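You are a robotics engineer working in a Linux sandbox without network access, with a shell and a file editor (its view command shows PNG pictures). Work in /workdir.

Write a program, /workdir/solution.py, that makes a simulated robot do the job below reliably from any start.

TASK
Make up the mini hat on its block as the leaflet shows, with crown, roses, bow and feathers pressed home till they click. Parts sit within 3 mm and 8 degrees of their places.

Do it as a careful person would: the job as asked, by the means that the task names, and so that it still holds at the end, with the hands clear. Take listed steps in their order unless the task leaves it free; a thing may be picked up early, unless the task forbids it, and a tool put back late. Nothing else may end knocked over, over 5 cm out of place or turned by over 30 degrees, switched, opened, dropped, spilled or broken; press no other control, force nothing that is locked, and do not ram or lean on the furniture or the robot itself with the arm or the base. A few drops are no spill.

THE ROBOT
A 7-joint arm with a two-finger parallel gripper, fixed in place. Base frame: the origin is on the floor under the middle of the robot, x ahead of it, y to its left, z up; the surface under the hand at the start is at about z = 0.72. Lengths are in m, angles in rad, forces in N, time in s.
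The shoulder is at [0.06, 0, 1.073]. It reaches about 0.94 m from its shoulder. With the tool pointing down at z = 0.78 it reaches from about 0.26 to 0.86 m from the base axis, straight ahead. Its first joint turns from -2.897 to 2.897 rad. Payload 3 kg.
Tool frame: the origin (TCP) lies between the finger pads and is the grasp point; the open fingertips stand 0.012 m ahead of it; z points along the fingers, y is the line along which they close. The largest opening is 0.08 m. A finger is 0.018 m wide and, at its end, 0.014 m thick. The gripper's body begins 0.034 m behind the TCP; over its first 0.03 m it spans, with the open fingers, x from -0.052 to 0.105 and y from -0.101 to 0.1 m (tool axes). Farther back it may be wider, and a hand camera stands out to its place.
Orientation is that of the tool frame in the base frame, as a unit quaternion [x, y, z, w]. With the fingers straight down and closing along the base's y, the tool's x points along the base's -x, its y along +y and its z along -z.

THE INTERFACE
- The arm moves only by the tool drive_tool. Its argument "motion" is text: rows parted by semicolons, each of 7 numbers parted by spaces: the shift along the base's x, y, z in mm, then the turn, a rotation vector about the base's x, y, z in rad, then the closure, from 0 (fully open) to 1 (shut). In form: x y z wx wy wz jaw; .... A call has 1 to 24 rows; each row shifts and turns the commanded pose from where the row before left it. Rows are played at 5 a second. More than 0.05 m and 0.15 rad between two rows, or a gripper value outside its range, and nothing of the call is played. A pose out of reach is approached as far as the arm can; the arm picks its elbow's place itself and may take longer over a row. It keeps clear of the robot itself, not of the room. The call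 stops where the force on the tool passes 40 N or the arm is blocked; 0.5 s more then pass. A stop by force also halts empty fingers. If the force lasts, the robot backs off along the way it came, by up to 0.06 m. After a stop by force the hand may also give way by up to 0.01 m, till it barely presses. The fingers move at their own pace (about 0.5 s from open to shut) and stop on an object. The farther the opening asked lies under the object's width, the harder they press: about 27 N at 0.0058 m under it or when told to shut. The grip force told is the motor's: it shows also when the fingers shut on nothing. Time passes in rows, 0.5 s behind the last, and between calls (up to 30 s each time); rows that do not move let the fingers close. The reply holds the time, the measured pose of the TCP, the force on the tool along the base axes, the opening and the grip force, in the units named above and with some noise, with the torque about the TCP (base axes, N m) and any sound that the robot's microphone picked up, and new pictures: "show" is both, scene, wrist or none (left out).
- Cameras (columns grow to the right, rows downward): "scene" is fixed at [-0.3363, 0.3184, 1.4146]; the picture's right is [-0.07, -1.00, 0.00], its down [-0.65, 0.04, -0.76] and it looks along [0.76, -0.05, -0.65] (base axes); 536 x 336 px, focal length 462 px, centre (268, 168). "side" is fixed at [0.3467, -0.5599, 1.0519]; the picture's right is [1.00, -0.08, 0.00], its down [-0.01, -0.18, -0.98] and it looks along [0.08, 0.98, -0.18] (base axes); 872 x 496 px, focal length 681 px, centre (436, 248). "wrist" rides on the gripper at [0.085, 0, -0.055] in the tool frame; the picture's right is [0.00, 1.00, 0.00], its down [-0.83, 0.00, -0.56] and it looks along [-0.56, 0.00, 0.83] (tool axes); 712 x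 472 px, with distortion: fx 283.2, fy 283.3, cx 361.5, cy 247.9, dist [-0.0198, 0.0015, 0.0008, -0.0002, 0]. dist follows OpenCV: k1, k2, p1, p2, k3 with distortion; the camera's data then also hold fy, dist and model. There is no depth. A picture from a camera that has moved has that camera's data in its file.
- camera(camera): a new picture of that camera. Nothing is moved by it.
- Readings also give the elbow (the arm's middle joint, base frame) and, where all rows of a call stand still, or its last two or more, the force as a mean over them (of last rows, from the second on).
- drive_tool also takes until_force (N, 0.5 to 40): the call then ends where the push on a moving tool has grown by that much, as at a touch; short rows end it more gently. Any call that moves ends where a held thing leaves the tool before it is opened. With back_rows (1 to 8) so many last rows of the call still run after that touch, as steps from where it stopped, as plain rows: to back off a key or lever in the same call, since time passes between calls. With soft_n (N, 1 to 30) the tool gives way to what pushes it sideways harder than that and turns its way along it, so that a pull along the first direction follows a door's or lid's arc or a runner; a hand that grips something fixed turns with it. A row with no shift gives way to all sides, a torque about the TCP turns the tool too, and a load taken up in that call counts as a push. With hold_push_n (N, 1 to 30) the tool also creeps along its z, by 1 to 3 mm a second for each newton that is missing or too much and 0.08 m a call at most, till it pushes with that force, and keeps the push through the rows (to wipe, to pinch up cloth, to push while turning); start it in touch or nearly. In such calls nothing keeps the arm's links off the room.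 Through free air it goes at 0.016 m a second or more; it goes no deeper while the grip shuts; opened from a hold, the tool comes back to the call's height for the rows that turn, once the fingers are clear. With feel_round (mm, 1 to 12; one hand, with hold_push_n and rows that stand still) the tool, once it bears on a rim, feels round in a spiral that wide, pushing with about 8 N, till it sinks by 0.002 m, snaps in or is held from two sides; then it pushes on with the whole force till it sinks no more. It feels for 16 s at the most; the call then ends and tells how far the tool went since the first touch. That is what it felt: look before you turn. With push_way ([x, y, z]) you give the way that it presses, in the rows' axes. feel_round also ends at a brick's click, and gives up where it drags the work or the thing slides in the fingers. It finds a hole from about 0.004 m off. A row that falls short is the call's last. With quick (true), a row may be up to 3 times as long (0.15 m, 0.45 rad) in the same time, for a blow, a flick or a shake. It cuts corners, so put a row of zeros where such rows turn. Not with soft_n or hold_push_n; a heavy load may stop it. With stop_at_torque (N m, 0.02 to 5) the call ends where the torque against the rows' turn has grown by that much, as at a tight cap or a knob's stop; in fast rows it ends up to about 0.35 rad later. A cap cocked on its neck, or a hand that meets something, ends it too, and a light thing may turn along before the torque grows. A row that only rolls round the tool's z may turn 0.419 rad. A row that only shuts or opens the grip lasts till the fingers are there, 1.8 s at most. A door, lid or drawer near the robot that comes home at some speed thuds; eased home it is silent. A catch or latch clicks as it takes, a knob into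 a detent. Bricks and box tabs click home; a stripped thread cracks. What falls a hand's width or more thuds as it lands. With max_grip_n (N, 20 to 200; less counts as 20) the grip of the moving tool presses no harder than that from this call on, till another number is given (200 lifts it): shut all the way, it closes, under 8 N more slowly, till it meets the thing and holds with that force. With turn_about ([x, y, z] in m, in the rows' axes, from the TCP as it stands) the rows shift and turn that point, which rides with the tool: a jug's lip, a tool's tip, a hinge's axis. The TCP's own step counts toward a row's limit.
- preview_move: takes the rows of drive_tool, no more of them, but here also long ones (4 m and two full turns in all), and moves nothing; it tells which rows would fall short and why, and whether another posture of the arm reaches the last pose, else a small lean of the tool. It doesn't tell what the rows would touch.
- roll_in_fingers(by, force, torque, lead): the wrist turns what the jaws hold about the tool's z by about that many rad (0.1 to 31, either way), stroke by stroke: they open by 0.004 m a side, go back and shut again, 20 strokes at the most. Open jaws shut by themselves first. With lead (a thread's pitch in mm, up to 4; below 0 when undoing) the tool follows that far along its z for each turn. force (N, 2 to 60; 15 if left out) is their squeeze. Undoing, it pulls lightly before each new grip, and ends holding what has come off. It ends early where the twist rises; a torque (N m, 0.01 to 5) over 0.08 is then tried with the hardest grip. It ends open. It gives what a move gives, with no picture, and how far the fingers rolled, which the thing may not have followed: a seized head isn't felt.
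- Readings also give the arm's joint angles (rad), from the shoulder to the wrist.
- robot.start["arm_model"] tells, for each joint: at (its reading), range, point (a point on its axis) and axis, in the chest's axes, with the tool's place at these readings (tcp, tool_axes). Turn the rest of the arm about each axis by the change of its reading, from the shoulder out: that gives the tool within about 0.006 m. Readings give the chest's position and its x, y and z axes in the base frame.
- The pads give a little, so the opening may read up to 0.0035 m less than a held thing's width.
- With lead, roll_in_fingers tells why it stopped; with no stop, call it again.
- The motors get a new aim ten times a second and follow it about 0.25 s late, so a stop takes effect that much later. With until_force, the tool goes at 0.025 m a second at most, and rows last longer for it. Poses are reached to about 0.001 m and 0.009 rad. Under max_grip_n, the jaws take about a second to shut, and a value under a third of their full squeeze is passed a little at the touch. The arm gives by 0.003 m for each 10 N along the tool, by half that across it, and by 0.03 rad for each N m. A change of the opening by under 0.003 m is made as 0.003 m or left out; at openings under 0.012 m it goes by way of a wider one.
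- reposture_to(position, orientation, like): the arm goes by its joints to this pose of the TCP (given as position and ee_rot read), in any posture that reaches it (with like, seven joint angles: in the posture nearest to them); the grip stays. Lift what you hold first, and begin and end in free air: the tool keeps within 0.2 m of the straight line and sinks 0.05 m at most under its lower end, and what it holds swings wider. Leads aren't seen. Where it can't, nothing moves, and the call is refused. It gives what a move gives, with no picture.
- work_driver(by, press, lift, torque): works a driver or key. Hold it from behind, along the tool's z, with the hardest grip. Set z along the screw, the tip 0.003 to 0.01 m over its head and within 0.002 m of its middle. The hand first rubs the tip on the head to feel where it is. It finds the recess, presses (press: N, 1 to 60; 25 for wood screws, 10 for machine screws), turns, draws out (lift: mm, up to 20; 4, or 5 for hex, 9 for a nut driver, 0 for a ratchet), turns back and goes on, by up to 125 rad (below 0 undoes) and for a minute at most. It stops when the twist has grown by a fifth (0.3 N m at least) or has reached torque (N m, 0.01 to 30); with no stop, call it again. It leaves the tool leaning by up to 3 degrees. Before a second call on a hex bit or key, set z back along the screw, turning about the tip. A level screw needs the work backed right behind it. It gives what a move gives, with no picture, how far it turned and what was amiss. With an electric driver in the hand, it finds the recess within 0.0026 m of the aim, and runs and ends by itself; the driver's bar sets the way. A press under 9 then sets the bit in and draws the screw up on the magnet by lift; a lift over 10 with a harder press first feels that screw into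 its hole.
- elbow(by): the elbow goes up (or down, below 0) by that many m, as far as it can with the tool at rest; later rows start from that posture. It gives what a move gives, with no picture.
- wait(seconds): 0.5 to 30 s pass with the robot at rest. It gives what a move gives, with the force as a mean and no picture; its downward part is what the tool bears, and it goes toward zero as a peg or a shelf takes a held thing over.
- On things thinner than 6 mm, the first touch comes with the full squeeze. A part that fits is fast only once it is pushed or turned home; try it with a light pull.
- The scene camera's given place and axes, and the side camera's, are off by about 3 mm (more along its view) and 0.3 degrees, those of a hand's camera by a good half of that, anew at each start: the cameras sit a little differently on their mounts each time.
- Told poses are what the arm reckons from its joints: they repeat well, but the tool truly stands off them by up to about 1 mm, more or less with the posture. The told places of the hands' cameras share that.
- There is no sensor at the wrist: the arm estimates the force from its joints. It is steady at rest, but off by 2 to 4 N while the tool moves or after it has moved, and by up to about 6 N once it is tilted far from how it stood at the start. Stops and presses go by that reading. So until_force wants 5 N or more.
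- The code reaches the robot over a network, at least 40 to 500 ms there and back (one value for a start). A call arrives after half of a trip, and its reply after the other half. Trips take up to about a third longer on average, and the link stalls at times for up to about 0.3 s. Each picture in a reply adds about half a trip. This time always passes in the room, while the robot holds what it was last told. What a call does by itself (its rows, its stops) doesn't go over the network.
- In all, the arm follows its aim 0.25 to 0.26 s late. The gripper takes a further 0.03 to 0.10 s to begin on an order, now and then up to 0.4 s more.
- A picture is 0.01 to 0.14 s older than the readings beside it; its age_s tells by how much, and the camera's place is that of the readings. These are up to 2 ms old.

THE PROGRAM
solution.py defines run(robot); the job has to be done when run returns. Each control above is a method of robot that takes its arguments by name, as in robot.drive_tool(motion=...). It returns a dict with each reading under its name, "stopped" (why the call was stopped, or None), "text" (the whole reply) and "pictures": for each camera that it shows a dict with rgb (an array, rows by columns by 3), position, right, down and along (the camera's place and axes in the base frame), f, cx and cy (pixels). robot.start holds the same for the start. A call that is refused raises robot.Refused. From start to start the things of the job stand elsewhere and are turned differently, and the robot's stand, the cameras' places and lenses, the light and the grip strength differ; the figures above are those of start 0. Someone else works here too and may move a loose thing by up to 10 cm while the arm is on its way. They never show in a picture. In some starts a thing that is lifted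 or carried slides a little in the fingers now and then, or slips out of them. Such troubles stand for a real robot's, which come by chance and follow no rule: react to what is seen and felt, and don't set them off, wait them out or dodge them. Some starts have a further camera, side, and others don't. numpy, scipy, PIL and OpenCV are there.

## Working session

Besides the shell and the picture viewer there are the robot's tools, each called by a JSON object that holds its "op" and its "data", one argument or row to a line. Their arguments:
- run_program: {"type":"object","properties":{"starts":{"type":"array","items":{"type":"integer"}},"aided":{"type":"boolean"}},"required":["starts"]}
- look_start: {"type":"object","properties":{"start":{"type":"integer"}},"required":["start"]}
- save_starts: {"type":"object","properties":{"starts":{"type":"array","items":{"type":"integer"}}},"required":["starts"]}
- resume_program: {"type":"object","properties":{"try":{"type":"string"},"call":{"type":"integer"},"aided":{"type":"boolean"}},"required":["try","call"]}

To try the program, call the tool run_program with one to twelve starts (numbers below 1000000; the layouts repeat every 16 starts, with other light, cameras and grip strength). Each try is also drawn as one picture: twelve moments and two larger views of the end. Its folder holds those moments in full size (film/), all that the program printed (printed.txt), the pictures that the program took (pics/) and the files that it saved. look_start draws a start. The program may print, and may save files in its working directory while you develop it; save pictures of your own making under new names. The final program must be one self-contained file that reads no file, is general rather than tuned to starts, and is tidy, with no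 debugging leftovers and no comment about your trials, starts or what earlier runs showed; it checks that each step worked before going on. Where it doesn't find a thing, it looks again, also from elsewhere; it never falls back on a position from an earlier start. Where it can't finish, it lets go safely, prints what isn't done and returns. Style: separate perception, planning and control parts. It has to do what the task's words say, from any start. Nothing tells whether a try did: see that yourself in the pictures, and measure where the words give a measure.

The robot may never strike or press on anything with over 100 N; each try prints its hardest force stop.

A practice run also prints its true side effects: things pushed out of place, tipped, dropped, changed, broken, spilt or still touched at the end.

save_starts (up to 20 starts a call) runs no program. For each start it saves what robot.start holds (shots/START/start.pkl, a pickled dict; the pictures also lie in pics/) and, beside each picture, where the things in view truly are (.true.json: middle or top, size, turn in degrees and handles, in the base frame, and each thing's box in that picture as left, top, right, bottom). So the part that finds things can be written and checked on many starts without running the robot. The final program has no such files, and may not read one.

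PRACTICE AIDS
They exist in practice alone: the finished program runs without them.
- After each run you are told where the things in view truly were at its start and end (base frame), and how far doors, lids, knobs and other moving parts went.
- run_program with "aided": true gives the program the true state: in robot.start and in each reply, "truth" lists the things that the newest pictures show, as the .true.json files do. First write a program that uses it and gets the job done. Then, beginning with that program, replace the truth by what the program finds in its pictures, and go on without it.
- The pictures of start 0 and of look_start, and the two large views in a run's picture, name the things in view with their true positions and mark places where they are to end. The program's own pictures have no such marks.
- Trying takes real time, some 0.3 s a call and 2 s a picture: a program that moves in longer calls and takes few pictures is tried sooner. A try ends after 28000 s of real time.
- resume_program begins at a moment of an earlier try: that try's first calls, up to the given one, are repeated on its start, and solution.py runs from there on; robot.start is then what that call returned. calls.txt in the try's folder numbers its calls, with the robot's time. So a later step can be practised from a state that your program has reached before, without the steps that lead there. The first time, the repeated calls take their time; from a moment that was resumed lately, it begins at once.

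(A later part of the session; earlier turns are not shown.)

```bash
cd /workdir && cat src/20_views.py src/30_fit.py
```

```text
# ======================================================================================
# Perception: pictures of the hand camera
# ======================================================================================

CAMERA_PITCH = np.arctan2(85, 125)
CAMERA_MOUNT = pose((0.085, 0, -0.055), turn((0, -CAMERA_PITCH, 0)) @ turn(UP * np.pi / 2))

# Hue in the plane of log(R/G) and log(B/G) with its tolerance, least and greatest saturation.
COLOURS = {
    'brown': (-42, 10, 0.25, 0.75), 'straw': (-71, 8, 0.25, 0.8), 'wood': (-61, 6, 0.3, 1.1),
    'purple': (68, 16, 0.25, 1.3), 'blue': (128, 14, 0.3, 1.8), 'green': (-125, 20, 0.25, 1.3),
    'red': (0, 12, 0.55, 1.8), 'pink': (17, 16, 0.25, 0.62), 'yellow': (-80, 8, 0.55, 1.8),
    'brass': (-67, 7, 0.75, 2.2)}


@dataclass
class Lens:
    """What is peculiar to the hand camera: where it truly sits, and its colour cast."""
    mount: np.ndarray
    white: np.ndarray


class View:
    def __init__(self, picture, gap, lens):
        self.rgb, self.gap, self.lens = picture['rgb'], gap, lens
        axes = Rotation.from_matrix(np.array([picture[k] for k in ('right', 'down', 'along')]).T).as_matrix()
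        self.tool = pose(picture['position'], axes) @ inverse(CAMERA_MOUNT)
        self.focal = np.array([picture['f'], picture.get('fy', picture['f'])])
        self.centre = np.array([picture['cx'], picture['cy']]) - 0.5
        self.distortion = picture.get('dist', np.zeros(5))
        self.image = self.rgb.astype(np.float32)
        self.maps = {}

    @property
    def camera(self):
        return self.tool @ self.lens.mount

    def project(self, points):
        """Pixels of points; those behind the camera or far out of its field go off the picture."""
        local = apply(inverse(self.camera), points)
        depth = np.maximum(local[..., 2], 1e-4)
        x, y = np.clip(local[..., 0] / depth, -2, 2), np.clip(local[..., 1] / depth, -2, 2)
        k1, k2, p1, p2, k3 = self.distortion
        r = x * x + y * y
        gain = 1 + r * (k1 + r * (k2 + r * k3))
        bent = [x * gain + 2 * p1 * x * y + p2 * (r + 2 * x * x), y * gain + p1 * (r + 2 * y * y) + 2 * p2 * x * y]
        return np.stack(bent, -1) * self.focal + self.centre

    def pixel_rates(self, points, directions):
        """Pixels that each point moves along a direction of the picture, per m along the base axes."""
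        camera = self.camera
        local = apply(inverse(camera), points)
        slope = np.sum(directions * local[:, :2], 1) / local[:, 2]
        return np.c_[directions, -slope] @ camera[:3, :3].T * (self.focal[0] / local[:, 2:])

    def free(self):
        """1 where the picture shows something else than the fingers."""
        if 'free' not in self.maps:
            mask = np.ones(self.rgb.shape[:2], np.uint8)
            for low, high in finger_boxes(self.gap):
                corners = np.array(np.meshgrid(*zip(low - MM * np.array([1, 0, 0]), high))).reshape(3, -1).T
                self.blank(mask, apply(self.tool, corners))
            mask[int(self.project(apply(self.tool, (0.032, 0, -0.034)))[1]):] = 0
            mask[:2] = mask[-2:] = mask[:, :2] = mask[:, -2:] = 0
            self.maps['free'] = cv2.erode(mask, np.ones((3, 3))).astype(np.float32)
        return self.maps['free']

    def uncovered(self, things):
        """1 where the picture shows neither the fingers nor one of the things."""
        mask = self.free().copy()
        for part, frame in things:
            for piece in part.pieces:
                self.blank(mask, apply(frame, piece.corners))
        return mask

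    def blank(self, mask, corners):
        cv2.fillConvexPoly(mask, cv2.convexHull(self.project(corners).round().astype(np.int32)), 0)

    def likeness(self, colour, pixels):
        """How well each of a table of pixels has that colour, from 0 to 1."""
        if colour not in self.maps:
            light = np.log(cv2.GaussianBlur(self.image, (0, 0), 0.9) + 4)
            tint = light[..., ::2] - light[..., 1:2] - self.lens.white.astype(np.float32)
            saturation = np.hypot(tint[..., 0], tint[..., 1])
            if colour in COLOURS:
                hue, tolerance, least, most = COLOURS[colour]
                off = wrap(np.arctan2(tint[..., 1], tint[..., 0]) - hue * DEG) / (tolerance * DEG)
                excess = np.log((saturation + 1e-6) / np.clip(saturation, least, most)) / 0.2
                result = np.exp(-0.5 * (off ** 4 / 2 + excess ** 2))
            else:
                result = np.exp(-0.5 * (saturation / 0.2) ** 4)
            if colour == 'pearl':
                # On the grey table it stands out by being lighter; elsewhere by having no colour.
                chequer = np.indices(result.shape).sum(0) % 2 * 255
                greys = np.where(result > 0.5, light[..., 1] * 45, chequer).astype(np.uint8)
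                lighter = np.maximum(light[..., 1] - cv2.medianBlur(greys, 61) / 45 - 0.04, 0)
                result *= np.minimum((lighter + np.maximum(0.4 - cv2.blur(result, (91, 91)), 0)) / 0.2, 1)
            self.maps[colour] = (result * 255).astype(np.uint8)
        return sample(self.maps[colour], pixels) / 255


def sample(image, pixels):
    """Values of a picture at a table of pixels; 0 outside of it."""
    return cv2.remap(image, pixels.astype(np.float32), None, cv2.INTER_LINEAR)


def edge_profiles(view, pixels, normals, reach):
    """Steps along the normals through the pixels, and the change of colour per pixel at each step."""
    steps = np.arange(-reach - 2, reach + 2.01, 0.5)
    line = pixels[:, None] + normals[:, None] * steps[:, None]
    along = normals[:, None, ::-1] * (1, -1)
    colours = sum(sample(view.image, line + along * k) for k in (-1, 0, 1)) / 3
    change = 2 * gaussian_filter1d(colours, 1.3, axis=1, order=1)
    change /= colours.mean((1, 2), keepdims=True) + 15
    clear = minimum_filter1d(sample(view.free(), line), 5, axis=1)
    return steps[4:-4], change[:, 4:-4], clear[:, 4:-4]


def nearest_edges(steps, strength, reach):
    """Place and strength of the most likely edge of each profile."""
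    inner = strength[:, 1:-1]
    peaks = inner * (inner >= strength[:, :-2]) * (inner > strength[:, 2:])
    best = np.argmax(np.sqrt(peaks) * np.exp(-0.5 * (steps[1:-1] / (0.7 * reach)) ** 2), axis=1)
    rows = np.arange(len(best))
    before, peak, after = (strength[rows, best + k] for k in range(3))
    fraction = np.clip(0.5 * (before - after) / np.minimum(before - 2 * peak + after, -1e-9), -1, 1)
    return steps[best + 1] + 0.5 * fraction, peaks[rows, best]


def calibrate(picture, gap):
    """The camera's colour cast from the light fingers, and its true place from the dark pads' edges."""
    lens = Lens(CAMERA_MOUNT.copy(), np.zeros(2))
    view = View(picture, gap, lens)
    shanks = np.array([[(11, side * (gap / 2 / MM + 16 + k), -20 - k) for k in range(-4, 5)] for side in (-1, 1)])
    light = np.log(sample(cv2.blur(view.image, (5, 5)), view.project(apply(view.tool, shanks * MM))) + 4)
    lens.white = np.median(light[..., ::2] - light[..., 1:2], axis=(0, 1)) + (0.02, 0.03)

    corners = np.array([(7.83, 3.85, 10.29), (7.83, 9.85, 10.29), (10.22, 8.74, -4.98),
                        (-6.8, 7.52, -6.65), (-6.8, 2.52, -6.65)]) * MM + (0, gap / 2, 0)
    points, outward = [], []
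    for side in (-1, 1):
        chain = apply(view.tool, corners * (1, side, 1))
        for start, end in zip(chain, chain[1:]):
            points.append(start + (end - start) * np.linspace(0.2, 0.8, 10)[:, None])
            across = unit(np.diff(view.project([start, end]), axis=0))[:, ::-1] * (side, -side)
            outward.append(np.repeat(across, 10, axis=0))
    points, outward = np.vstack(points), np.vstack(outward)
    view.maps['free'] = np.ones(view.rgb.shape[:2], np.float32)
    for reach in (20, 8, 3, 2):
        steps, change, _ = edge_profiles(view, view.project(points), outward, reach)
        strength = np.maximum(change.sum(2), 0)
        rates = -view.pixel_rates(points, outward) @ view.tool[:3, :3]
        if reach > 3:
            shift = best_guess(steps, np.sqrt(strength), rates, np.full(3, reach * 0.13 * MM))
        else:
            shift = robust_step(rates, *nearest_edges(steps, strength, reach), np.full(3, 5 * MM), np.zeros(3))
        lens.mount[:3, 3] += shift
    return lens


def best_guess(steps, evidence, rates, spread):
    """Of many random small moves, the one that brings the most outline points onto edges."""
    evidence = gaussian_filter1d(evidence, max(1.5, len(steps) / 30), axis=1)
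    evidence[:, [0, -1]] = evidence.mean() / 2
    generator, best = np.random.default_rng(0), np.zeros(len(spread))
    for scale in (1, 0.4, 0.15):
        moves = np.vstack([best, best + generator.normal(size=(400, len(spread))) * spread * scale])
        index = np.clip((moves @ rates.T - steps[0]) * 2 + 0.5, 0, len(steps) - 1).astype(int)
        merit = evidence[np.arange(len(rates)), index].mean(1)
        best = moves[np.argmax(merit * (1 - 0.015 * np.sum((moves / (spread + 1e-12)) ** 2, axis=1)))]
    return best


def robust_step(rates, offsets, strength, spread, gone):
    """Least-squares move onto the edges found, held back by what is known of the pose."""
    trust = strength / (strength + 0.04) * min(1, 60 / len(rates))
    scaled, move = rates * spread, np.zeros(len(spread))
    for width in (2, 1, 0.6, 0.6):
        weights = trust / (1 + ((scaled @ move - offsets) / width) ** 2) ** 2
        normal = (scaled.T * weights) @ scaled + np.eye(len(spread))
        move = np.linalg.solve(normal, scaled.T @ (weights * offsets) - gone / (spread + 1e-12))
    return move * spread


# ======================================================================================
# Perception: fitting a part's outline to pictures
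# ======================================================================================

@dataclass
class Fit:
    pose: np.ndarray
    support: float = 0.0    # share of the outline that lies on edges
    colour: float = 0.0     # how well the colours within the outline agree
    seen: int = 0           # outline points in sight

    def merit(self):
        return self.support * np.sqrt(self.colour) * min(1, self.seen / 25)


def spread(x=0.0, y=0.0, z=0.0, about_x=0.0, about_y=0.0, about_z=0.0):
    """How far a pose may be off, from mm and degrees."""
    return np.array([x * MM, y * MM, z * MM, about_x * DEG, about_y * DEG, about_z * DEG])


def trace(points, pixels):
    """Evenly spaced points of a closed line, and its outward normals in the picture."""
    sides = np.roll(pixels, -1, axis=0) - pixels
    ends = np.cumsum(np.linalg.norm(sides, axis=1))
    count = int(np.clip(ends[-1] / 3, 8, 90))
    at = (np.arange(count) + 0.5) * ends[-1] / count
    index = np.minimum(np.searchsorted(ends, at), len(ends) - 1)
    back = ((ends[index] - at) / np.maximum(np.linalg.norm(sides[index], axis=1), 1e-9))[:, None]
    clockwise = np.sign(np.sum(pixels[:, 0] * sides[:, 1] - pixels[:, 1] * sides[:, 0]))
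    return (points[index] * back + points[(index + 1) % len(points)] * (1 - back),
            unit(sides[index, ::-1] * (1, -1)) * clockwise)


def outline(part, frame, view, others=()):
    """Visible outline of a part: points in the base frame, normals and colours ('' for rings)."""
    eye = apply(inverse(frame), view.camera[:3, 3])
    lines = []
    for piece in part.pieces:
        pixels = view.project(apply(frame, piece.corners))
        rim = cv2.convexHull(pixels.astype(np.float32), returnPoints=False)[:, 0]
        lines.append((*trace(piece.corners[rim], pixels[rim]), piece.colour))
    for ring in part.rings:
        points = circle(*ring, 96) * MM
        if eye[2] > points[0, 2]:
            lines.append((*trace(points, view.project(apply(frame, points))), ''))
    points = apply(frame, np.vstack([line[0] for line in lines]))
    normals = np.vstack([line[1] for line in lines])
    colours = np.concatenate([[line[2]] * len(line[0]) for line in lines])

    rates = view.pixel_rates(points, normals)
    beside = points + (colours != '')[:, None] * rates / np.maximum(np.sum(rates ** 2, 1, keepdims=True), 1)
    beside = apply(inverse(frame), beside)
    front = 1 - 0.7 * MM / np.linalg.norm(beside - eye, axis=1)
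    shown = sample(view.free(), view.project(points)[None])[0] > 0.99
    for piece in part.pieces:
        entry = piece.entry(eye, beside)
        shown &= (entry > front) & (np.isinf(entry) | (colours != piece.colour))
    for other, other_frame in others:
        eye, ends = apply(inverse(other_frame), view.camera[:3, 3]), apply(inverse(other_frame), points)
        if np.linalg.norm(np.cross(unit(ends - eye), other.middle - eye), axis=1).min() < other.radius + MM:
            for piece in other.pieces:
                shown &= piece.entry(eye, ends, 0.5 * MM) > front - 0.005
    return points[shown], normals[shown], colours[shown]


def colour_profiles(view, pixels, normals, colours, steps):
    """Likeness to the outline's colour just inside and just outside of each step."""
    inside, outside = np.ones((2, len(pixels), len(steps)))
    for colour in set(colours) - {'', 'any'}:
        rows = colours == colour
        for result, offset in ((inside, -1.5), (outside, 2.5)):
            line = pixels[rows, None] + normals[rows, None] * (steps + offset)[:, None]
            result[rows] = view.likeness(colour, line)
    return inside, outside


def fit(part, start, views, doubt, others=(), axes=np.eye(3), pivot=None):
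    """The pose near start at which the part's outline best matches the views.

    doubt is the spread of the shifts along and the turns about the given axes through the pivot.
    """
    pivot = part.middle if pivot is None else pivot
    frame, gone, result = start, np.zeros(6), Fit(start)
    for reach in (None, 3, 2, 1.5):
        centre = apply(frame, pivot)
        lines = [(view, *outline(part, frame, view, others)) for view in views]
        lines = [line for line in lines if len(line[1]) > 2]
        if not lines:
            return Fit(start)
        rates = []
        for view, points, normals, _ in lines:
            shifts = view.pixel_rates(points, normals)
            rates.append(np.c_[shifts @ axes, np.cross(points - centre, shifts) @ axes])
        rates = np.vstack(rates)
        wide = reach or int(np.clip(2.5 * np.linalg.norm(rates * doubt, axis=1).mean() + 3, 4, 45))
        profiles = []
        for view, points, normals, colours in lines:
            pixels = view.project(points)
            steps, change, clear = edge_profiles(view, pixels, normals, wide)
            profiles.append([np.linalg.norm(change, axis=2) * (clear > 0.5),
                             *colour_profiles(view, pixels, normals, colours, steps)])
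        strength, inside, outside = np.concatenate(profiles, axis=1)
        if reach is None:
            evidence = strength / (strength + 0.08) * (0.25 + inside * (1 - 0.6 * outside))
            move = best_guess(steps, evidence, rates, doubt)
        else:
            offsets, peaks = nearest_edges(steps, strength * (0.5 + 0.5 * inside), reach)
            move = robust_step(rates, offsets, peaks, doubt, gone)
            on_edge = np.exp(-0.5 * ((rates @ move - offsets) / 0.8) ** 2) * peaks ** 2 / (peaks ** 2 + 0.025 ** 2)
            coloured = ~np.isin(np.concatenate([line[3] for line in lines]), ('', 'any'))
            result = Fit(start, on_edge.mean(), np.sum(inside[coloured, len(steps) // 2 - 1]) / max(coloured.sum(), 1),
                         len(rates))
        gone = gone + move
        frame = pose(centre + axes @ move[:3], turn(axes @ move[3:])) @ pose(-centre) @ frame
    result.pose = frame
    return result
```

```bash
cd /workdir && cat src/40_search.py
```

```text
# ======================================================================================
# Perception: finding the parts, and whatever else stands about
# ======================================================================================

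CELL = 3 * MM
HUNCH, FAIR, SURE = 0.2, 0.36, 0.52     # merits of a fit: worth a look, enough where a part is expected, enough anywhere


def resting(part, lean, yaw, place, floor=TABLE_Z):
    """Pose of a part that lies on a level floor, with its first piece over the place."""
    axes = turn(UP * yaw) @ turn(np.array(part.rest_axis) * lean * DEG)
    position = np.array([*place[:2], 0]) - axes @ part.pieces[0].middle
    position[2] = floor - (part.corners @ axes[2]).min()
    return pose(position, axes)


def likeness_at(views, colour, points, others=()):
    """Likeness of a table of points to a colour, in the views where nothing hides them; nearer views count more."""
    total, weight = 0.0, 1.0
    for view in views:
        pixels = view.project(points)
        share = sample(view.uncovered(others), pixels) / np.linalg.norm(points - view.camera[:3, 3], axis=-1) ** 4
        total, weight = total + share * view.likeness(colour, pixels), weight + share
    return (total / weight).astype(np.float32)


def response(likeness, part, frame):
    """For each cell, by how much the likeness within the part's plan exceeds that on its brightest side."""
    half = int(part.radius / CELL) + 18
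    plan = np.zeros((2 * half + 1,) * 2, np.uint8)
    for piece in part.pieces:
        if piece.colour == part.pieces[0].colour:
            cells = (apply(frame, piece.corners)[:, :2] / CELL + half).round().astype(np.int32)
            cv2.fillConvexPoly(plan, cv2.convexHull(cells), 1)
    border = cv2.dilate(plan, cv2.getStructuringElement(cv2.MORPH_ELLIPSE, (11, 11))) - cv2.dilate(plan, np.ones((3, 3)))
    smear = max(np.ptp(apply(frame, part.pieces[0].corners)[:, 2]) - 0.018, MM) / 2.5
    sides = np.floor(np.arctan2(*(np.indices(plan.shape) - half)) / (60 * DEG)) % 6
    inside, *outside = (cv2.filter2D(likeness, -1, cv2.GaussianBlur(area / area.sum(), (0, 0), smear / CELL))
                        for area in [plan] + [border * (sides == side) for side in range(6)])
    return inside - 0.4 * (np.max(outside, 0) + np.mean(outside, 0))


def yaws_of(part, lean, step=15 * DEG):
    """The turns about the vertical that tell apart the poses of a part with that lean."""
    period = part.period if lean % 180 == 0 else 2 * np.pi
    return np.arange(0, max(period - 1e-6, 1e-6), step)


def likely_poses(part, lean, views, others, centre, radius, floor, vacant):
    """The poses at which the views show most of the part's colour in the part's shape."""
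    frames = [resting(part, lean, yaw, (0, 0), floor) for yaw in yaws_of(part, lean, (6 if part is RACK else 45) * DEG)]
    ticks = np.arange(-radius - part.radius, radius + part.radius, CELL)
    height = apply(frames[0], part.pieces[0].middle)[2]
    points = np.stack(np.meshgrid(centre[0] + ticks, centre[1] + ticks, height), -1)[:, :, 0]
    likeness = likeness_at(views, part.pieces[0].colour, points, others)
    likeness = cv2.morphologyEx(likeness, cv2.MORPH_CLOSE, np.ones((int(0.15 * part.radius / CELL) * 2 + 1,) * 2))
    responses = np.array([response(likeness, part, frame) for frame in frames])
    best = responses.max(0)
    peaks = np.argwhere((best == cv2.dilate(best, np.ones((11, 11)))) & (best > 0.1))
    peaks = sorted((at for at in map(tuple, peaks) if vacant(points[at])), key=lambda at: -best[at])
    return [shifted(frames[responses[:, at[0], at[1]].argmax()], points[at] * (1, 1, 0))
            for at in peaks[:6] if best[at] > 0.4 * best[peaks[0]]]


def best_views(part, frame, views, others, count=3):
    """The views that show most of the part's outline."""
    def worth(view):
        return len(outline(part, frame, view, others)[0]) / np.linalg.norm(view.camera[:3, 3] - frame[:3, 3])
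    return sorted(views, key=worth, reverse=True)[:count]


def best_of(part, starts, views, others, shift):
    """The best fit from rough poses that may be off by shift mm, at any turn about the vertical."""
    def level_fit(start, seen_in, shift, about):
        about *= len(yaws_of(part, round(tilt_of(start) / DEG))) > 1
        return fit(part, start, seen_in, spread(shift, shift, about_z=about), others, pivot=pivot)

    pivot, close, best = part.pieces[0].middle, min(shift, 1.5), Fit(np.eye(4))
    for start in starts:
        seen_in = best_views(part, start, views, others)
        rough = level_fit(start, seen_in, shift, 4).pose
        centre = apply(rough, pivot)
        turned = max((level_fit(upright(centre, yaw) @ pose(-centre) @ rough, seen_in, close, 7)
                      for yaw in yaws_of(part, round(tilt_of(rough) / DEG))), key=Fit.merit)
        for doubt in (close, max(close, shift / 2)):
            found = level_fit(turned.pose, seen_in, doubt, 3)
            found.support *= min(1, found.seen / 60)
            best = max(best, found, key=Fit.merit)
        if best.merit() > SURE + 0.15:
            break
    return best


def matched_points(left, right):
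    """Points in space that two views from side by side agree on."""
    base = right.camera[:3, 3] - left.camera[:3, 3]
    down = unit(np.cross(left.camera[:3, 2] + right.camera[:3, 2], base))
    focal, (columns, rows) = left.focal[0], np.meshgrid(np.arange(-430, 430), np.arange(-240, 240))
    rays = np.dstack([columns / focal, rows / focal, np.ones(rows.shape)]) @ [unit(base), down, np.cross(unit(base), down)]
    images, free = [], []
    for view in (left, right):
        pixels = view.project(view.camera[:3, 3] + rays).astype(np.float32)
        images.append(cv2.remap(cv2.GaussianBlur(view.rgb, (0, 0), 0.8), pixels, None, cv2.INTER_LINEAR,
                                borderMode=cv2.BORDER_REPLICATE))
        free.append(cv2.erode(sample(view.free(), pixels), np.ones((11, 11))) > 0.5)
    matcher = cv2.StereoSGBM_create(0, 160, 5, P1=600, P2=2400, disp12MaxDiff=1, uniquenessRatio=15,
                                    speckleWindowSize=60, speckleRange=1)
    disparity = matcher.compute(*images) / 16
    texture = cv2.blur(np.abs(cv2.Sobel(images[0].mean(2), -1, 1, 0)) / 8, (3, 3))
    row, column = np.nonzero((disparity > 10) & free[0] & (texture > 2))
    disparity = disparity[row, column]
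    points = left.camera[:3, 3] + rays[row, column] * (focal * np.linalg.norm(base) / disparity)[:, None]
    return points[free[1][row, np.maximum(column - disparity.round().astype(int), 0)]]


def raised_points(views):
    """Points over the table on which at least two pairs of neighbouring views agree."""
    clouds = []
    for left, right in zip(views, views[1:]):
        if left.camera[:3, 2] @ right.camera[:3, 2] > np.cos(20 * DEG):
            points = matched_points(left, right)
            clouds.append(thinned(points[abs(points[:, 2] - TABLE_Z - 0.17) < 0.158], 3 * MM))
    points = np.vstack([np.zeros((0, 3)), *clouds])
    votes = sum(cKDTree(cloud).query(points, distance_upper_bound=8 * MM)[0] < 1 for cloud in clouds)
    return points[votes >= 2]


def flattened(points):
    """The points, with those about the largest sloping plane (the leaflet) moved onto it."""
    tall, best = points[points[:, 2] > TABLE_Z + 0.05], []
    for first, second, third in np.random.default_rng(0).choice(tall, (300, 3)) if len(tall) else ():
        normal = unit(np.cross(second - first, third - first))
        if 0.3 < abs(normal[2]) < 0.9:
            best = max(best, tall[abs((tall - first) @ normal) < 4 * MM], key=len)
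    if len(best) < 300:
        return points
    normal = np.linalg.svd(best - best.mean(0), full_matrices=False)[2][2]
    level, off = unit(np.cross(normal, UP)), (points - best.mean(0)) @ normal
    low, high = np.percentile(best @ level, (1, 99))
    onto = (abs(off) < 0.025) & (points @ level > low - 0.02) & (points @ level < high + 0.02)
    points = points - np.outer(off * onto, normal)
    return points[points[:, 2] > TABLE_Z]


def clutter_of(points, known):
    """The points that belong to no known thing, smoothed, with the gaps in their surface closed."""
    points = points[cKDTree(known).query(points, distance_upper_bound=0.02)[0] > 1]
    points = points[cKDTree(points[points[:, 2] > TABLE_Z + 0.028]).query(points)[0] < 0.02]
    points = flattened(points)
    groups = cKDTree(points).query_ball_point(thinned(points, 5 * MM), 0.012)
    points = thinned(np.array([points[group].mean(0) for group in groups if len(group) >= 8]).reshape(-1, 3), 5 * MM)
    points = points[cKDTree(points).query_ball_point(points, 0.02, return_length=True) >= 6]
    cell, half = 8 * MM, 160
    heights = np.zeros((2 * half + 1,) * 2, np.float32)
    np.maximum.at(heights, tuple((points[:, :2] / cell).round().astype(int).clip(-half, half).T + half), points[:, 2])
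    closed = cv2.morphologyEx(heights, cv2.MORPH_CLOSE, np.ones((5, 5)))
    gaps = (closed > 0) & (heights == 0)
    return np.vstack([points, np.c_[(np.argwhere(gaps) - half) * cell, closed[gaps] - cell]])


def held_pose(part, in_hand, handle, view):
    """Pose of a held part in the tool frame; it counts as having slid only if that fits clearly better."""
    still, slid = (fit(part, view.tool @ in_hand, [view], doubt, (), view.tool[:3, :3], handle.middle)
                   for doubt in (spread(0.8, 0.4, 0.4, 0.5, 3 if part is PIN else 0.7, 3 if part is PIN else 1),
                                 spread(3, 0.4, 3, 2, 8, 3)))
    return inverse(view.tool) @ (slid if slid.merit() > still.merit() + 0.08 else still).pose


class World:
    """Where the things are, as far as the pictures have told."""

    def __init__(self):
        self.poses = {}
        self.seated = []                    # the parts that are on the hat
        self.raised = np.zeros((0, 3))      # points over the table, of known things and others
        self.clutter = np.zeros((0, 3))
        self.on_table = []                  # points known to lie on the table
        self.hunches = {}                   # places of doubtful finds

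    def others(self, part):
        return [(other, frame) for other, frame in self.poses.items() if other is not part]

    def skins(self, without=None):
        return np.vstack([np.zeros((1, 3))] + [apply(frame, part.skin) for part, frame in self.others(without)])

    def note(self, part, frame):
        """Takes a new pose over; the hat moves as a whole, and the rack with what stands in it."""
        if part in self.poses and (part in (BLOCK, RACK) or part in self.seated):
            change = frame @ inverse(self.poses[part])
            for other in [p for p in TRIMMINGS if self.in_rack(p)] if part is RACK else [BLOCK, *self.seated]:
                self.poses[other] = change @ self.poses[other]
        self.poses[part] = frame

    def holes(self):
        return apply(self.poses[RACK], np.array(RACK_HOLES) * MM) if RACK in self.poses else np.zeros((0, 3))

    def in_rack(self, part):
        return part in self.poses and np.any(np.linalg.norm(self.holes() - self.poses[part][:3, 3], axis=1) < 0.01)

    def map_table(self, views, centre):
        """Starts afresh with the large things that lie on the table, and with whatever else stands there."""
        self.poses = {part: self.poses[part] for part in [BLOCK, *self.seated] if self.seated}
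        self.clutter, self.hunches = np.zeros((0, 3)), {}
        self.add((RACK, BLOCK, BRIM, CROWN, BAND), views, centre)
        self.on_table += [point for part, frame in self.poses.items() for point in apply(frame, part.corners)]
        self.raised = raised_points(views)
        self.clutter = clutter_of(self.raised, self.skins())

    def add_small_parts(self, views, centre):
        self.add(FEATHERS, views, centre)
        for feather in filter(self.in_rack, FEATHERS):
            # Only the feathers show which way round the rack stands.
            if self.poses[feather][:3, 0] @ self.poses[RACK][:3, 0] < 0:
                self.poses[RACK] = self.poses[RACK] @ upright((0, 0, 0), np.pi)
        self.add(TRIMMINGS, views, centre)
        self.clutter = clutter_of(self.raised, self.skins())
        self.add([PIN], views, centre)

    def add(self, parts, views, centre):
        for part in parts:
            if part not in self.poses:
                found = self.search(part, views, centre, 0.55)
                if found.merit() > FAIR:
                    self.poses[part] = found.pose
                if HUNCH < found.merit() < SURE and not self.in_rack(part):
                    self.hunches[part] = apply(found.pose, part.middle)

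    def find_again(self, part, views, centre):
        if part in TRIMMINGS and RACK in self.poses and np.linalg.norm(self.poses[RACK][:3, 3] - centre) < 0.15:
            if not self.confirm(RACK, views):
                self.find_again(RACK, views, centre)
        found = self.search(part, views, centre, 0.2)
        expected = np.vstack([self.holes(), self.poses.get(part, np.eye(4))[:3, 3]])
        if found.merit() < (FAIR if np.linalg.norm(expected - found.pose[:3, 3], axis=1).min() < 0.015 else SURE):
            if found.merit() > FAIR:
                self.hunches[part] = apply(found.pose, part.middle)
            return False
        self.note(part, found.pose)
        return True

    def search(self, part, views, centre, radius):
        """Looks for a loose part in the holes of the rack and on the table round centre."""
        others = self.others(part)
        taken = cKDTree(np.vstack([self.skins(part), self.clutter])[:, :2])

        def vacant(point):
            return taken.query(point[:2])[0] > 5 * MM and 0.26 < np.linalg.norm((point - SHOULDER)[:2]) < 0.95

        found = self.search_rack(part, views) if part in TRIMMINGS else Fit(np.eye(4))
        for lean in part.rests:
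            if found.merit() < SURE:
                starts = likely_poses(part, lean, views, others, centre, radius, TABLE_Z, vacant)
                found = max(found, best_of(part, starts, views, others, max(6, 160 * part.radius)), key=Fit.merit)
        return found

    def search_rack(self, part, views):
        piece, others = part.pieces[0], self.others(part)
        starts = [upright(hole, yaw_of(self.poses[RACK])) for hole in self.holes()
                  if all(np.linalg.norm(hole - frame[:3, 3]) > 0.01 for _, frame in others)]
        core = 0.6 * piece.corners + 0.4 * piece.middle
        starts.sort(key=lambda start: -likeness_at(views, piece.colour, apply(start, core)[None]).mean())
        return best_of(part, starts[:2], views, others, 1.5)

    def sighted(self, part, start, views, shift, rise):
        """The pose of a part that should be within some mm of start; None if the views don't bear that out."""
        about = 3 * (len(yaws_of(part, round(tilt_of(start) / DEG))) > 1)
        found = Fit(start)
        for wider in (1, 3):
            if found.merit() < SURE:
                doubt = spread(shift * wider, shift * wider, rise, about_z=about * wider ** 0.5)
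                other = fit(part, start, views, doubt, self.others(part), pivot=part.pieces[0].middle)
                found = other if other.merit() > found.merit() + 0.05 else found
        # Close up, shade and gloss spoil the colours of small parts; plain parts have to show a clear outline.
        support, colour = (0.39, 0.45) if part is BRIM else (0.39, 0.15) if part in (PIN, *TRIMMINGS) else (0.49, 0.3)
        return found.pose if found.support * min(1, found.seen / 25) > support and found.colour > colour else None

    def confirm(self, part, views):
        """Brings a pose up to date from close views; False if the part isn't about there."""
        found = self.sighted(part, self.poses[part], views, 2, 0.4)
        if found is not None:
            self.note(part, found)
        return found is not None

    def confirm_seated(self, part, views):
        """Whether a part that was let go at its seat now sits there."""
        base, seat = seat_of(part)
        seat = self.poses[base] @ seat
        found = self.sighted(part, shifted(self.poses[part], UP * (seat - self.poses[part])[2, 3]), views, 0.8, 3)
        off = np.full(3, np.inf) if found is None else (found - seat)[:3, 3]
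        if abs(off[2]) < 3 * MM and np.linalg.norm(off) < 0.012:
            if part in (BRIM, CROWN):
                # These fit snugly, so they show where the block has been pushed to.
                self.note(base, shifted(self.poses[base], off * (1, 1, 0)))
            self.poses[part] = shifted(found, -UP * off[2])
            self.seated.append(part)
        return part in self.seated
```

```bash
cd /workdir && cat src/50_plan.py src/60_control.py
```

```text
# ======================================================================================
# Planning
# ======================================================================================

HOVER = 0.05    # height over a grasp at which the hand stops to look
REACH = 0.718   # from the shoulder to the wrist
SURVEY_Z = 1.06


def survey_stations(middle, start):
    """Tool poses on two arcs about the shoulder: out looking down, and back looking outward."""
    angles = bearing(middle) + np.linspace(-39, 39, 7) * DEG
    if bearing(start[:3, 3]) > bearing(middle):
        angles = angles[::-1]
    return [pose(SHOULDER * (1, 1, 0) + heading(angle) * radius + UP * SURVEY_Z,
                 tool_axes(angle, heading(angle - np.pi / 2) * lean * DEG))
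            for radius, lean, arc in ((0.45, 0, angles), (0.52, 28, angles[::-1])) for angle in arc]


def search_places(middle):
    """Places all over the work area, the nearest to its middle first."""
    places = [SHOULDER * (1, 1, 0) + heading(bearing(middle) + angle * DEG) * radius + UP * TABLE_Z
              for radius, step in ((0.36, 30), (0.56, 22), (0.76, 15)) for angle in np.arange(-45, 46, step)]
    return sorted(places, key=lambda place: np.linalg.norm(place - middle))


def blind_spots(world, views):
    """Places on the table beside the known things, those first that the views have shown worst."""
    things, ticks = world.others(None), np.arange(-1, 1, 0.01)
    grid = np.stack(np.meshgrid(ticks, ticks, TABLE_Z + 7 * MM), -1)[:, :, 0]
    shown = sum(sample(view.uncovered(things), view.project(grid))
                / np.linalg.norm(grid - view.camera[:3, 3], axis=-1) ** 2 for view in views)
    beside, clear = (cKDTree(points[:, :2]).query(grid[..., :2], distance_upper_bound=0.1)[0]
                     for points in (world.skins(), np.vstack([world.skins(), world.clutter])))
    chosen = (clear > 0.014) & (beside < 0.06) & (np.linalg.norm(grid[..., :2], axis=-1) > 0.25)
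    return spaced(grid[chosen][np.argsort(shown[chosen])], 0.1, 5)


def spaced(places, distance, count):
    """The first few places that lie well apart."""
    kept = []
    for place in places:
        if len(kept) < count and all(np.linalg.norm(place - other) > distance for other in kept):
            kept.append(place)
    return kept


def next_probe(tool, misses):
    """The level shift of the tool that is likeliest to bring a tip over its hole, after those that missed."""
    ahead = unit(tool[:3, 0] * (1, 1, 0))
    along, across = np.meshgrid(*[np.arange(-24, 25) * 0.25] * 2)
    shifts = (along[..., None] * ahead + across[..., None] * np.cross(UP, ahead)) * MM
    chance = (1 + (along / 2.2) ** 2 + (across / 1.5) ** 2) ** -3     # the camera judges worst along its view
    for miss in misses:
        chance *= 1 - 0.9 * np.exp(-(np.linalg.norm((shifts - miss)[..., :2], axis=-1) / (1.3 * MM)) ** 4)
    return shifts.reshape(-1, 3)[np.argmax(cv2.GaussianBlur(chance, (0, 0), 3))]


def seat_goals(part, world):
    """The poses in which a part may be let go at its seat, each with a cost."""
    base, seat = seat_of(part)
    seat = shifted(world.poses[base] @ seat, UP * part.drop)
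    if part is BRIM:
        # The hand comes in from the roses' side with the pin, which is easiest half sideways to the arm.
        facing = bearing(seat[:3, 3]) - np.pi / 2
        return [(upright(seat[:3, 3], facing + turned * DEG), abs(abs(turned) - 45) / 60) for turned in range(-75, 76, 15)]
    spins = np.arange(0, 2 * np.pi - 1e-6, part.period or 15 * DEG)
    return [(seat @ upright((0, 0, 0), spin), 0.7 * (part in ROSES and spin > 0)) for spin in spins]


def strain(tools):
    """How awkward each tool pose is for the arm; inf where it is beyond reach."""
    along = tools[..., :3, 2]
    wrist = tools[..., :3, 3] - 0.207 * along - SHOULDER
    wrist = wrist - 0.088 * unit(wrist - np.sum(wrist * along, -1, keepdims=True) * along)
    stretch, outward = np.linalg.norm(wrist, axis=-1), np.arctan2(wrist[..., 1], wrist[..., 0])
    slope = (np.arccos(np.clip((stretch ** 2 + 0.0476) / (0.786 * stretch), -1, 1))
             - np.arcsin(wrist[..., 2] / stretch) + 12 * DEG)
    bend = np.arctan2(-along[..., 2], along[..., 0] * np.cos(outward) + along[..., 1] * np.sin(outward)) - slope
    yaw = np.arctan2(-tools[..., 1, 0] - tools[..., 0, 1], tools[..., 1, 1] - tools[..., 0, 0])
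    roll = np.abs(wrap(yaw - outward - 0.75))
    tilt = np.arccos(np.clip(-along[..., 2], -1, 1))
    cost = (2 * np.exp((np.minimum(stretch, REACH) - REACH) / 0.015) + 0.5 * (roll / 2.6) ** 6
            + (np.minimum(bend + 5 * DEG, 0) / (25 * DEG)) ** 2 + tilt / (30 * DEG))
    return np.where((stretch < REACH) & (stretch > 0.25) & (roll < 2.6) & (tilt < 55 * DEG), cost, np.inf)


def hand_boxes(gap):
    return np.vstack([finger_boxes(gap), BODY_BOXES])


def bounds(points):
    return np.array([[points.min(0), points.max(0)]])


def box_distances(boxes, points):
    """Distance of each point from each box."""
    outside = np.maximum(np.maximum(boxes[:, None, 0] - points, points - boxes[:, None, 1]), 0)
    return np.sqrt(np.einsum('ijk,ijk->ij', outside, outside))


def heights_over_table(boxes, tools):
    """Height of each box's lowest corner, for each tool pose."""
    upward = tools[..., None, 2, :3]
    return tools[..., None, 2, 3] + np.minimum(boxes[:, 0] * upward, boxes[:, 1] * upward).sum(-1) - TABLE_Z


def tightness(clearances):
    """Cost of the clearances of the hand's boxes; the body wants more room than the fingers."""
    room = np.array([1.5] * 4 + [5] * len(BODY_BOXES)) * MM
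    cost = np.sum(0.8 * np.exp(-np.maximum(clearances, 0) / room), -1)
    return np.where(np.all(clearances > 0.45 * room, -1), cost, np.inf)


class Space:
    """The room that the hand has while it handles one part."""

    def __init__(self, world, part=None, banned=()):
        self.world, self.banned, self.costs = world, banned, {}
        tall = thinned(world.clutter[world.clutter[:, 2] > TABLE_Z + 0.23], 0.02)
        walls = [tall + UP * rise for rise in np.arange(0.04, 0.4, 0.04)]
        known = world.skins(part)
        self.points = np.vstack([known, world.clutter, *walls])
        self.margins = np.where(np.arange(len(self.points)) < len(known), 0, 3 * MM)

    def clearances(self, tool, boxes):
        """Distance from each box to the nearest obstacle other than the table, up to 3 cm."""
        lowest = heights_over_table(boxes, tool).min() + TABLE_Z
        local = apply(inverse(tool), self.points)
        near = ((self.points[:, 2] > lowest - 0.03) & np.all(local > boxes[:, 0].min(0) - 0.03, 1)
                & np.all(local < boxes[:, 1].max(0) + 0.03, 1))
        return (box_distances(boxes, local[near]) - self.margins[near]).min(1, initial=0.03)

    def cost(self, tool, gap):
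        """Cost of coming straight down to a pose."""
        if any(near(tool, banned, 0.02, 12 * DEG) for banned in self.banned):
            return np.inf
        key = ((tool.round(4) + 0.0).tobytes(), gap)
        if key not in self.costs:
            boxes = hand_boxes(gap)
            clearances = self.clearances(tool, boxes)
            for rise in np.arange(0.01, HOVER + MM, 0.01):
                if np.isfinite(tightness(clearances)) and clearances.min() < 0.025:
                    clearances = np.minimum(clearances, self.clearances(shifted(tool, UP * rise), boxes))
            self.costs[key] = float(tightness(clearances))
        return self.costs[key]

    def route(self, start, end, boxes):
        """Corners of the lowest clear way from start to end: up, across and down."""
        def clearance(corners):
            tools = np.array([corners[0], *glide(*corners, 0.025, 0.2)])
            if np.isinf(strain(tools[[0, -1]])).any() and corners[0][2, 3] > lowest:
                return -1.0
            return min(min(self.clearances(tool, boxes).min(), heights_over_table(boxes, tool).min()) for tool in tools)

        lowest, tried = max(start[2, 3], end[2, 3]), []
        for height in lowest + np.arange(0, 0.25, 0.02):
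            corners = [shifted(tool, UP * (height - tool[2, 3])) for tool in (start, end)]
            tried.append((clearance(corners), corners))
            if tried[-1][0] > 0.02:
                break
        room, corners = max(tried, key=lambda entry: entry[0])
        if room < 2 * MM:
            raise Trouble('no clear way for the hand')
        return corners

    def hides(self, target, tool):
        """Whether something stands between a point and the camera."""
        way, offsets = (tool @ CAMERA_MOUNT)[:3, 3] - target, self.points - target
        shares = np.clip(offsets @ way / (way @ way), 0, 1)
        return np.linalg.norm(offsets - np.outer(shares, way), axis=1).min() < 8 * MM

    def viewpoints(self, target):
        """Tool poses that aim the camera at a point, one for each side that it can come from; clear views first."""
        outward, tools = bearing(target), []
        farthest = max(np.linalg.norm((target - SHOULDER)[:2]), 0.6)
        for side in (0, 70, -70, 180, 35, -35, 125):
            for lean, ahead, distance in ((0, 0.07, 0.17), (0, 0, 0.19), (25, 0.03, 0.2), (25, 0.03, 0.28), (35, 0, 0.36)):
                axes = tool_axes(outward + side * DEG, heading(outward - np.pi / 2) * lean * DEG)
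                tool = pose(target + axes @ (ahead, 0, -distance), axes)
                if (np.isfinite(strain(tool)) and np.linalg.norm((tool[:3, 3] - SHOULDER)[:2]) <= farthest + MM
                        and tool[2, 3] > TABLE_Z + 0.16 and self.clearances(tool, hand_boxes(0.08)).min() > 0.02):
                    tools.append(tool)
                    break
        return sorted(tools, key=lambda tool: self.hides(target, tool))

    def free_spots(self, radius):
        """Places on the table with room round them, the best first."""
        table = np.array(self.world.on_table)[:, :2]
        grid = np.stack(np.meshgrid(*(np.arange(low, high, 0.01) for low, high in zip(table.min(0), table.max(0)))), -1)
        sides = ConvexHull(table).equations
        grid = grid[np.all(grid @ sides[:, :2].T + sides[:, 2] < 0, -1)]
        room = cKDTree(self.points[:, :2]).query(grid)[0]
        worth = np.minimum(room, 0.12) - 0.15 * np.abs(np.linalg.norm(grid - SHOULDER[:2], axis=1) - 0.54)
        return spaced(grid[room > radius][np.argsort(-worth[room > radius])], 0.06, 3)


@dataclass
class Transfer:
    """A way to take a part up and to bring it to a goal."""
    handle: Handle
    grip: np.ndarray    # the tool in the part's frame
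    goal: np.ndarray
    cost: float


def open_gap(handle):
    """With a skew grip the fingers start wide, and turn the part's shaft aside as they shut."""
    return min(max(handle.width + 14 * MM, 26 * MM * np.tan(abs(handle.skew) * DEG)), 0.08)


def release_gap(handle):
    return max(handle.width + 6 * MM, 14 * MM)


def grips_of(handle):
    """Tool poses in the part's frame that close on a handle, and their costs."""
    pitches = [0] + [sign * pitch for pitch in (6, 12, 18, 25, 31, 37, 45, 57, 70, 76, 82, 90, 135, 155, 168, 180) for sign in (1, -1)]
    spin, pitch, aside, deep = (values.ravel() for values in np.meshgrid(
        np.arange(0, 360, handle.step), pitches, (0,) if handle.skew else (0, -4.5, 4.5), (0, 2, 4, 6, 8)))
    grips = np.tile(np.eye(4), (len(spin), 1, 1))
    square = FINGERS_DOWN @ turn((0, -82 * DEG * (handle.skew != 0), 0)) @ turn(UP * handle.skew * DEG)
    grips[:, :3, :3] = turn(np.outer(spin, UP * DEG)) @ square @ turn(np.outer(-pitch, (0, DEG, 0)))
    grips[:, :3, 3] = handle.middle - np.einsum('ijk,ik->ij', grips[:, :3, :3], np.c_[aside, 0 * aside, deep] * MM)
    return grips, handle.cost + 0.05 * deep + 0.08 * np.abs(aside) + 4 * (np.abs(pitch) < handle.slant)


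def open_cost(tools, gap):
    """Cost of tool poses over the bare table."""
    return strain(tools) + tightness(heights_over_table(hand_boxes(gap), tools))


def best_goal(space, handle, grip, goals):
    """The cheapest of the goals for a part held with that grip, with its cost."""
    gap, best = release_gap(handle), (None, np.inf)
    tools = np.array([goal @ grip for goal, _ in goals])
    costs = np.array([cost for _, cost in goals]) + open_cost(tools, gap)
    for index in np.argsort(costs):
        if costs[index] < best[1]:
            best = min(best, (goals[index][0], costs[index] + space.cost(tools[index], gap)), key=lambda entry: entry[1])
    return best


def best_transfer(part, start, goals, space, seating):
    """The cheapest way to bring a part from start to one of the goals; None if there is none."""
    best = Transfer(None, None, None, np.inf)
    for handle in part.handles if goals else ():
        grips, costs = grips_of(handle)
        costs = costs + open_cost(start @ grips, open_gap(handle))
        # To seat a part, the camera has to see the end that goes in first.
        usable = np.isfinite(costs) & ((grips[:, 2, 0] < 0.5) & (handle.skew == 0) | (not seating))
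        grips, costs = grips[usable], costs[usable]
        least = costs + np.min([cost + open_cost(goal @ grips, release_gap(handle)) for goal, cost in goals], axis=0)
        for index in np.argsort(least):
            grip, bound = grips[index], least[index] + 0.1
            if bound >= best.cost:
                break
            extra = tightness(box_distances(hand_boxes(open_gap(handle)), apply(inverse(grip), part.skin)).min(1))
            if bound + extra < best.cost:
                extra += space.cost(start @ grip, open_gap(handle))
            if bound + extra < best.cost:
                goal, cost = best_goal(space, handle, grip, goals)
                best = min(best, Transfer(handle, grip, goal, costs[index] + extra + cost), key=lambda way: way.cost)
    return best if np.isfinite(best.cost) else None


def with_hat_made(world):
    """The world as it will be when only the pin is left."""
    later = copy.copy(world)
    later.poses = dict(world.poses)
    for part in (BRIM, CROWN, BAND, *TRIMMINGS):
        if part not in world.seated:
            goals = seat_goals(part, later)
            transfer = part is BRIM and part in world.poses and best_transfer(part, world.poses[part], goals, Space(later, part), True)
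            later.poses[part] = transfer.goal if transfer else min(goals, key=lambda goal: goal[1])[0]
    return later


def pin_gets_shut_in(world):
    """Whether the pin is much easier to take now than it will be beside the finished hat."""
    if PIN not in world.poses or BLOCK not in world.poses:
        return False
    start = world.poses[PIN]
    now, later = (best_transfer(PIN, start, [(start, 0)], Space(state, PIN), False) for state in (world, with_hat_made(world)))
    return bool(now) and (not later or later.cost > now.cost + 1)


def staging_goals(part, world, banned):
    """Poses on the table from which a part can be brought straight to its seat, with the cost of that."""
    later = with_hat_made(world) if part is PIN else world
    space, seats, goals = Space(later, part, banned), seat_goals(part, later), []
    for spot in Space(world, part).free_spots(part.radius + 0.02):
        for lean in part.rests:
            yaws = yaws_of(part, lean, 30 * DEG)
            for yaw in yaws:
                start = resting(part, lean, yaw, spot)
                onward = best_transfer(part, start, seats, space, True)
                spins = np.arange(0, 360, 15 if len(yaws) == 1 else 360) * DEG
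                goals += [(start @ upright((0, 0, 0), spin), onward.cost) for spin in spins if onward]
    return goals


# ======================================================================================
# Control
# ======================================================================================

class Arm:
    """Moves the hand. Each call starts from the measured pose, so that errors don't add up."""

    def __init__(self, robot):
        self.robot, self.reply = robot, robot.start
        self.lens = calibrate(robot.start['pictures']['wrist'], self.gap)
        self.jaw = 0.0
        self.least_gap = 0.0    # under this gap the fingers have lost what they held
        self.clicked = False

    @property
    def tool(self):
        return pose(self.reply['position'], Rotation.from_quat(self.reply['ee_rot']).as_matrix())

    @property
    def gap(self):
        return self.reply['finger_gap']

    @property
    def holds(self):
        return self.least_gap > 0

    def motion(self, tools):
        rows = [(*(new - old)[:3, 3] / MM, *rotvec(new[:3, :3] @ old[:3, :3].T), self.jaw)
                for old, new in zip([self.tool, *tools], tools[:24])]
        return '; '.join(' '.join(f'{value:.5f}' for value in row) for row in rows)

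    def play(self, tools, **options):
        """Drives through the poses; True if the call was stopped."""
        self.reply = self.robot.drive_tool(motion=self.motion(tools), **options)
        self.clicked |= 'snap' in str(self.reply.get('heard'))
        if self.gap < self.least_gap:
            self.least_gap = 0.0
            raise Trouble('it slipped out of the fingers')
        return bool(self.reply['stopped'])

    def reaches(self, corners):
        tools = [tool for leg in zip([self.tool, *corners], corners) for tool in glide(*leg, 0.3, 0.7)]
        try:
            return 'would fall short' not in self.robot.preview_move(motion=self.motion(tools))
        except self.robot.Refused:
            return False

    def elbow_drift(self):
        """How far the elbow has swung off the line from shoulder to hand, as it does when the hand turns a lot."""
        return self.reply['joint angles'][2]

    def straighten(self):
        """Swings the elbow back in small steps, with the hand at rest."""
        for _ in range(5):
            back = np.clip(self.elbow_drift(), -0.5, 0.5)
            if abs(back) > 0.15:
                like = np.array(self.reply['joint angles']) + (back, 0, -back, 0, 0, 0, 0)
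                with suppress(self.robot.Refused):
                    self.reply = self.robot.reposture_to(position=list(self.reply['position']),
                                                         orientation=list(self.reply['ee_rot']), like=like.tolist())

    def move(self, goal, step=0.04):
        """Goes straight to a pose through free air."""
        for _ in range(4):
            if self.play(glide(self.tool, goal, step)):
                raise Trouble('the hand was stopped on its way')
            if near(self.tool, goal, 2 * MM, 1.5 * DEG):
                return
        raise Trouble('a pose is out of reach')

    def lower(self, goal, force, step=2 * MM):
        """Goes over a pose and slowly down to it; True if it met that force on the way."""
        for _ in range(int((self.tool - goal)[2, 3] / (20 * step)) + 1):
            over = shifted(goal, UP * max((self.tool - goal)[2, 3] - step, 0))
            if self.play(glide(self.tool, over, 4 * MM) + glide(over, goal, step), until_force=force):
                return True
        return False

    def work_in(self):
        """Circles under a light push till the held part slips into its place."""
        self.play([self.tool] * 3, hold_push_n=15, feel_round=4, push_way=[0, 0, -1])

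    def set_gap(self, gap):
        """Takes effect with the next move."""
        self.jaw, self.least_gap = float(np.clip(1 - gap / 0.08, 0, 1)), 0.0

    def open(self, gap):
        self.set_gap(gap)
        self.play([self.tool] * 2)

    def close(self, width):
        """Shuts the fingers; True if they hold something of that width."""
        self.open(0.0)
        if abs(self.gap - width) < 1.5 * MM + 0.15 * width:
            self.least_gap = 0.5 * self.gap
        return self.holds

    def view(self):
        self.play([self.tool], show='wrist')
        return View(self.reply['pictures']['wrist'], self.gap, self.lens)
```

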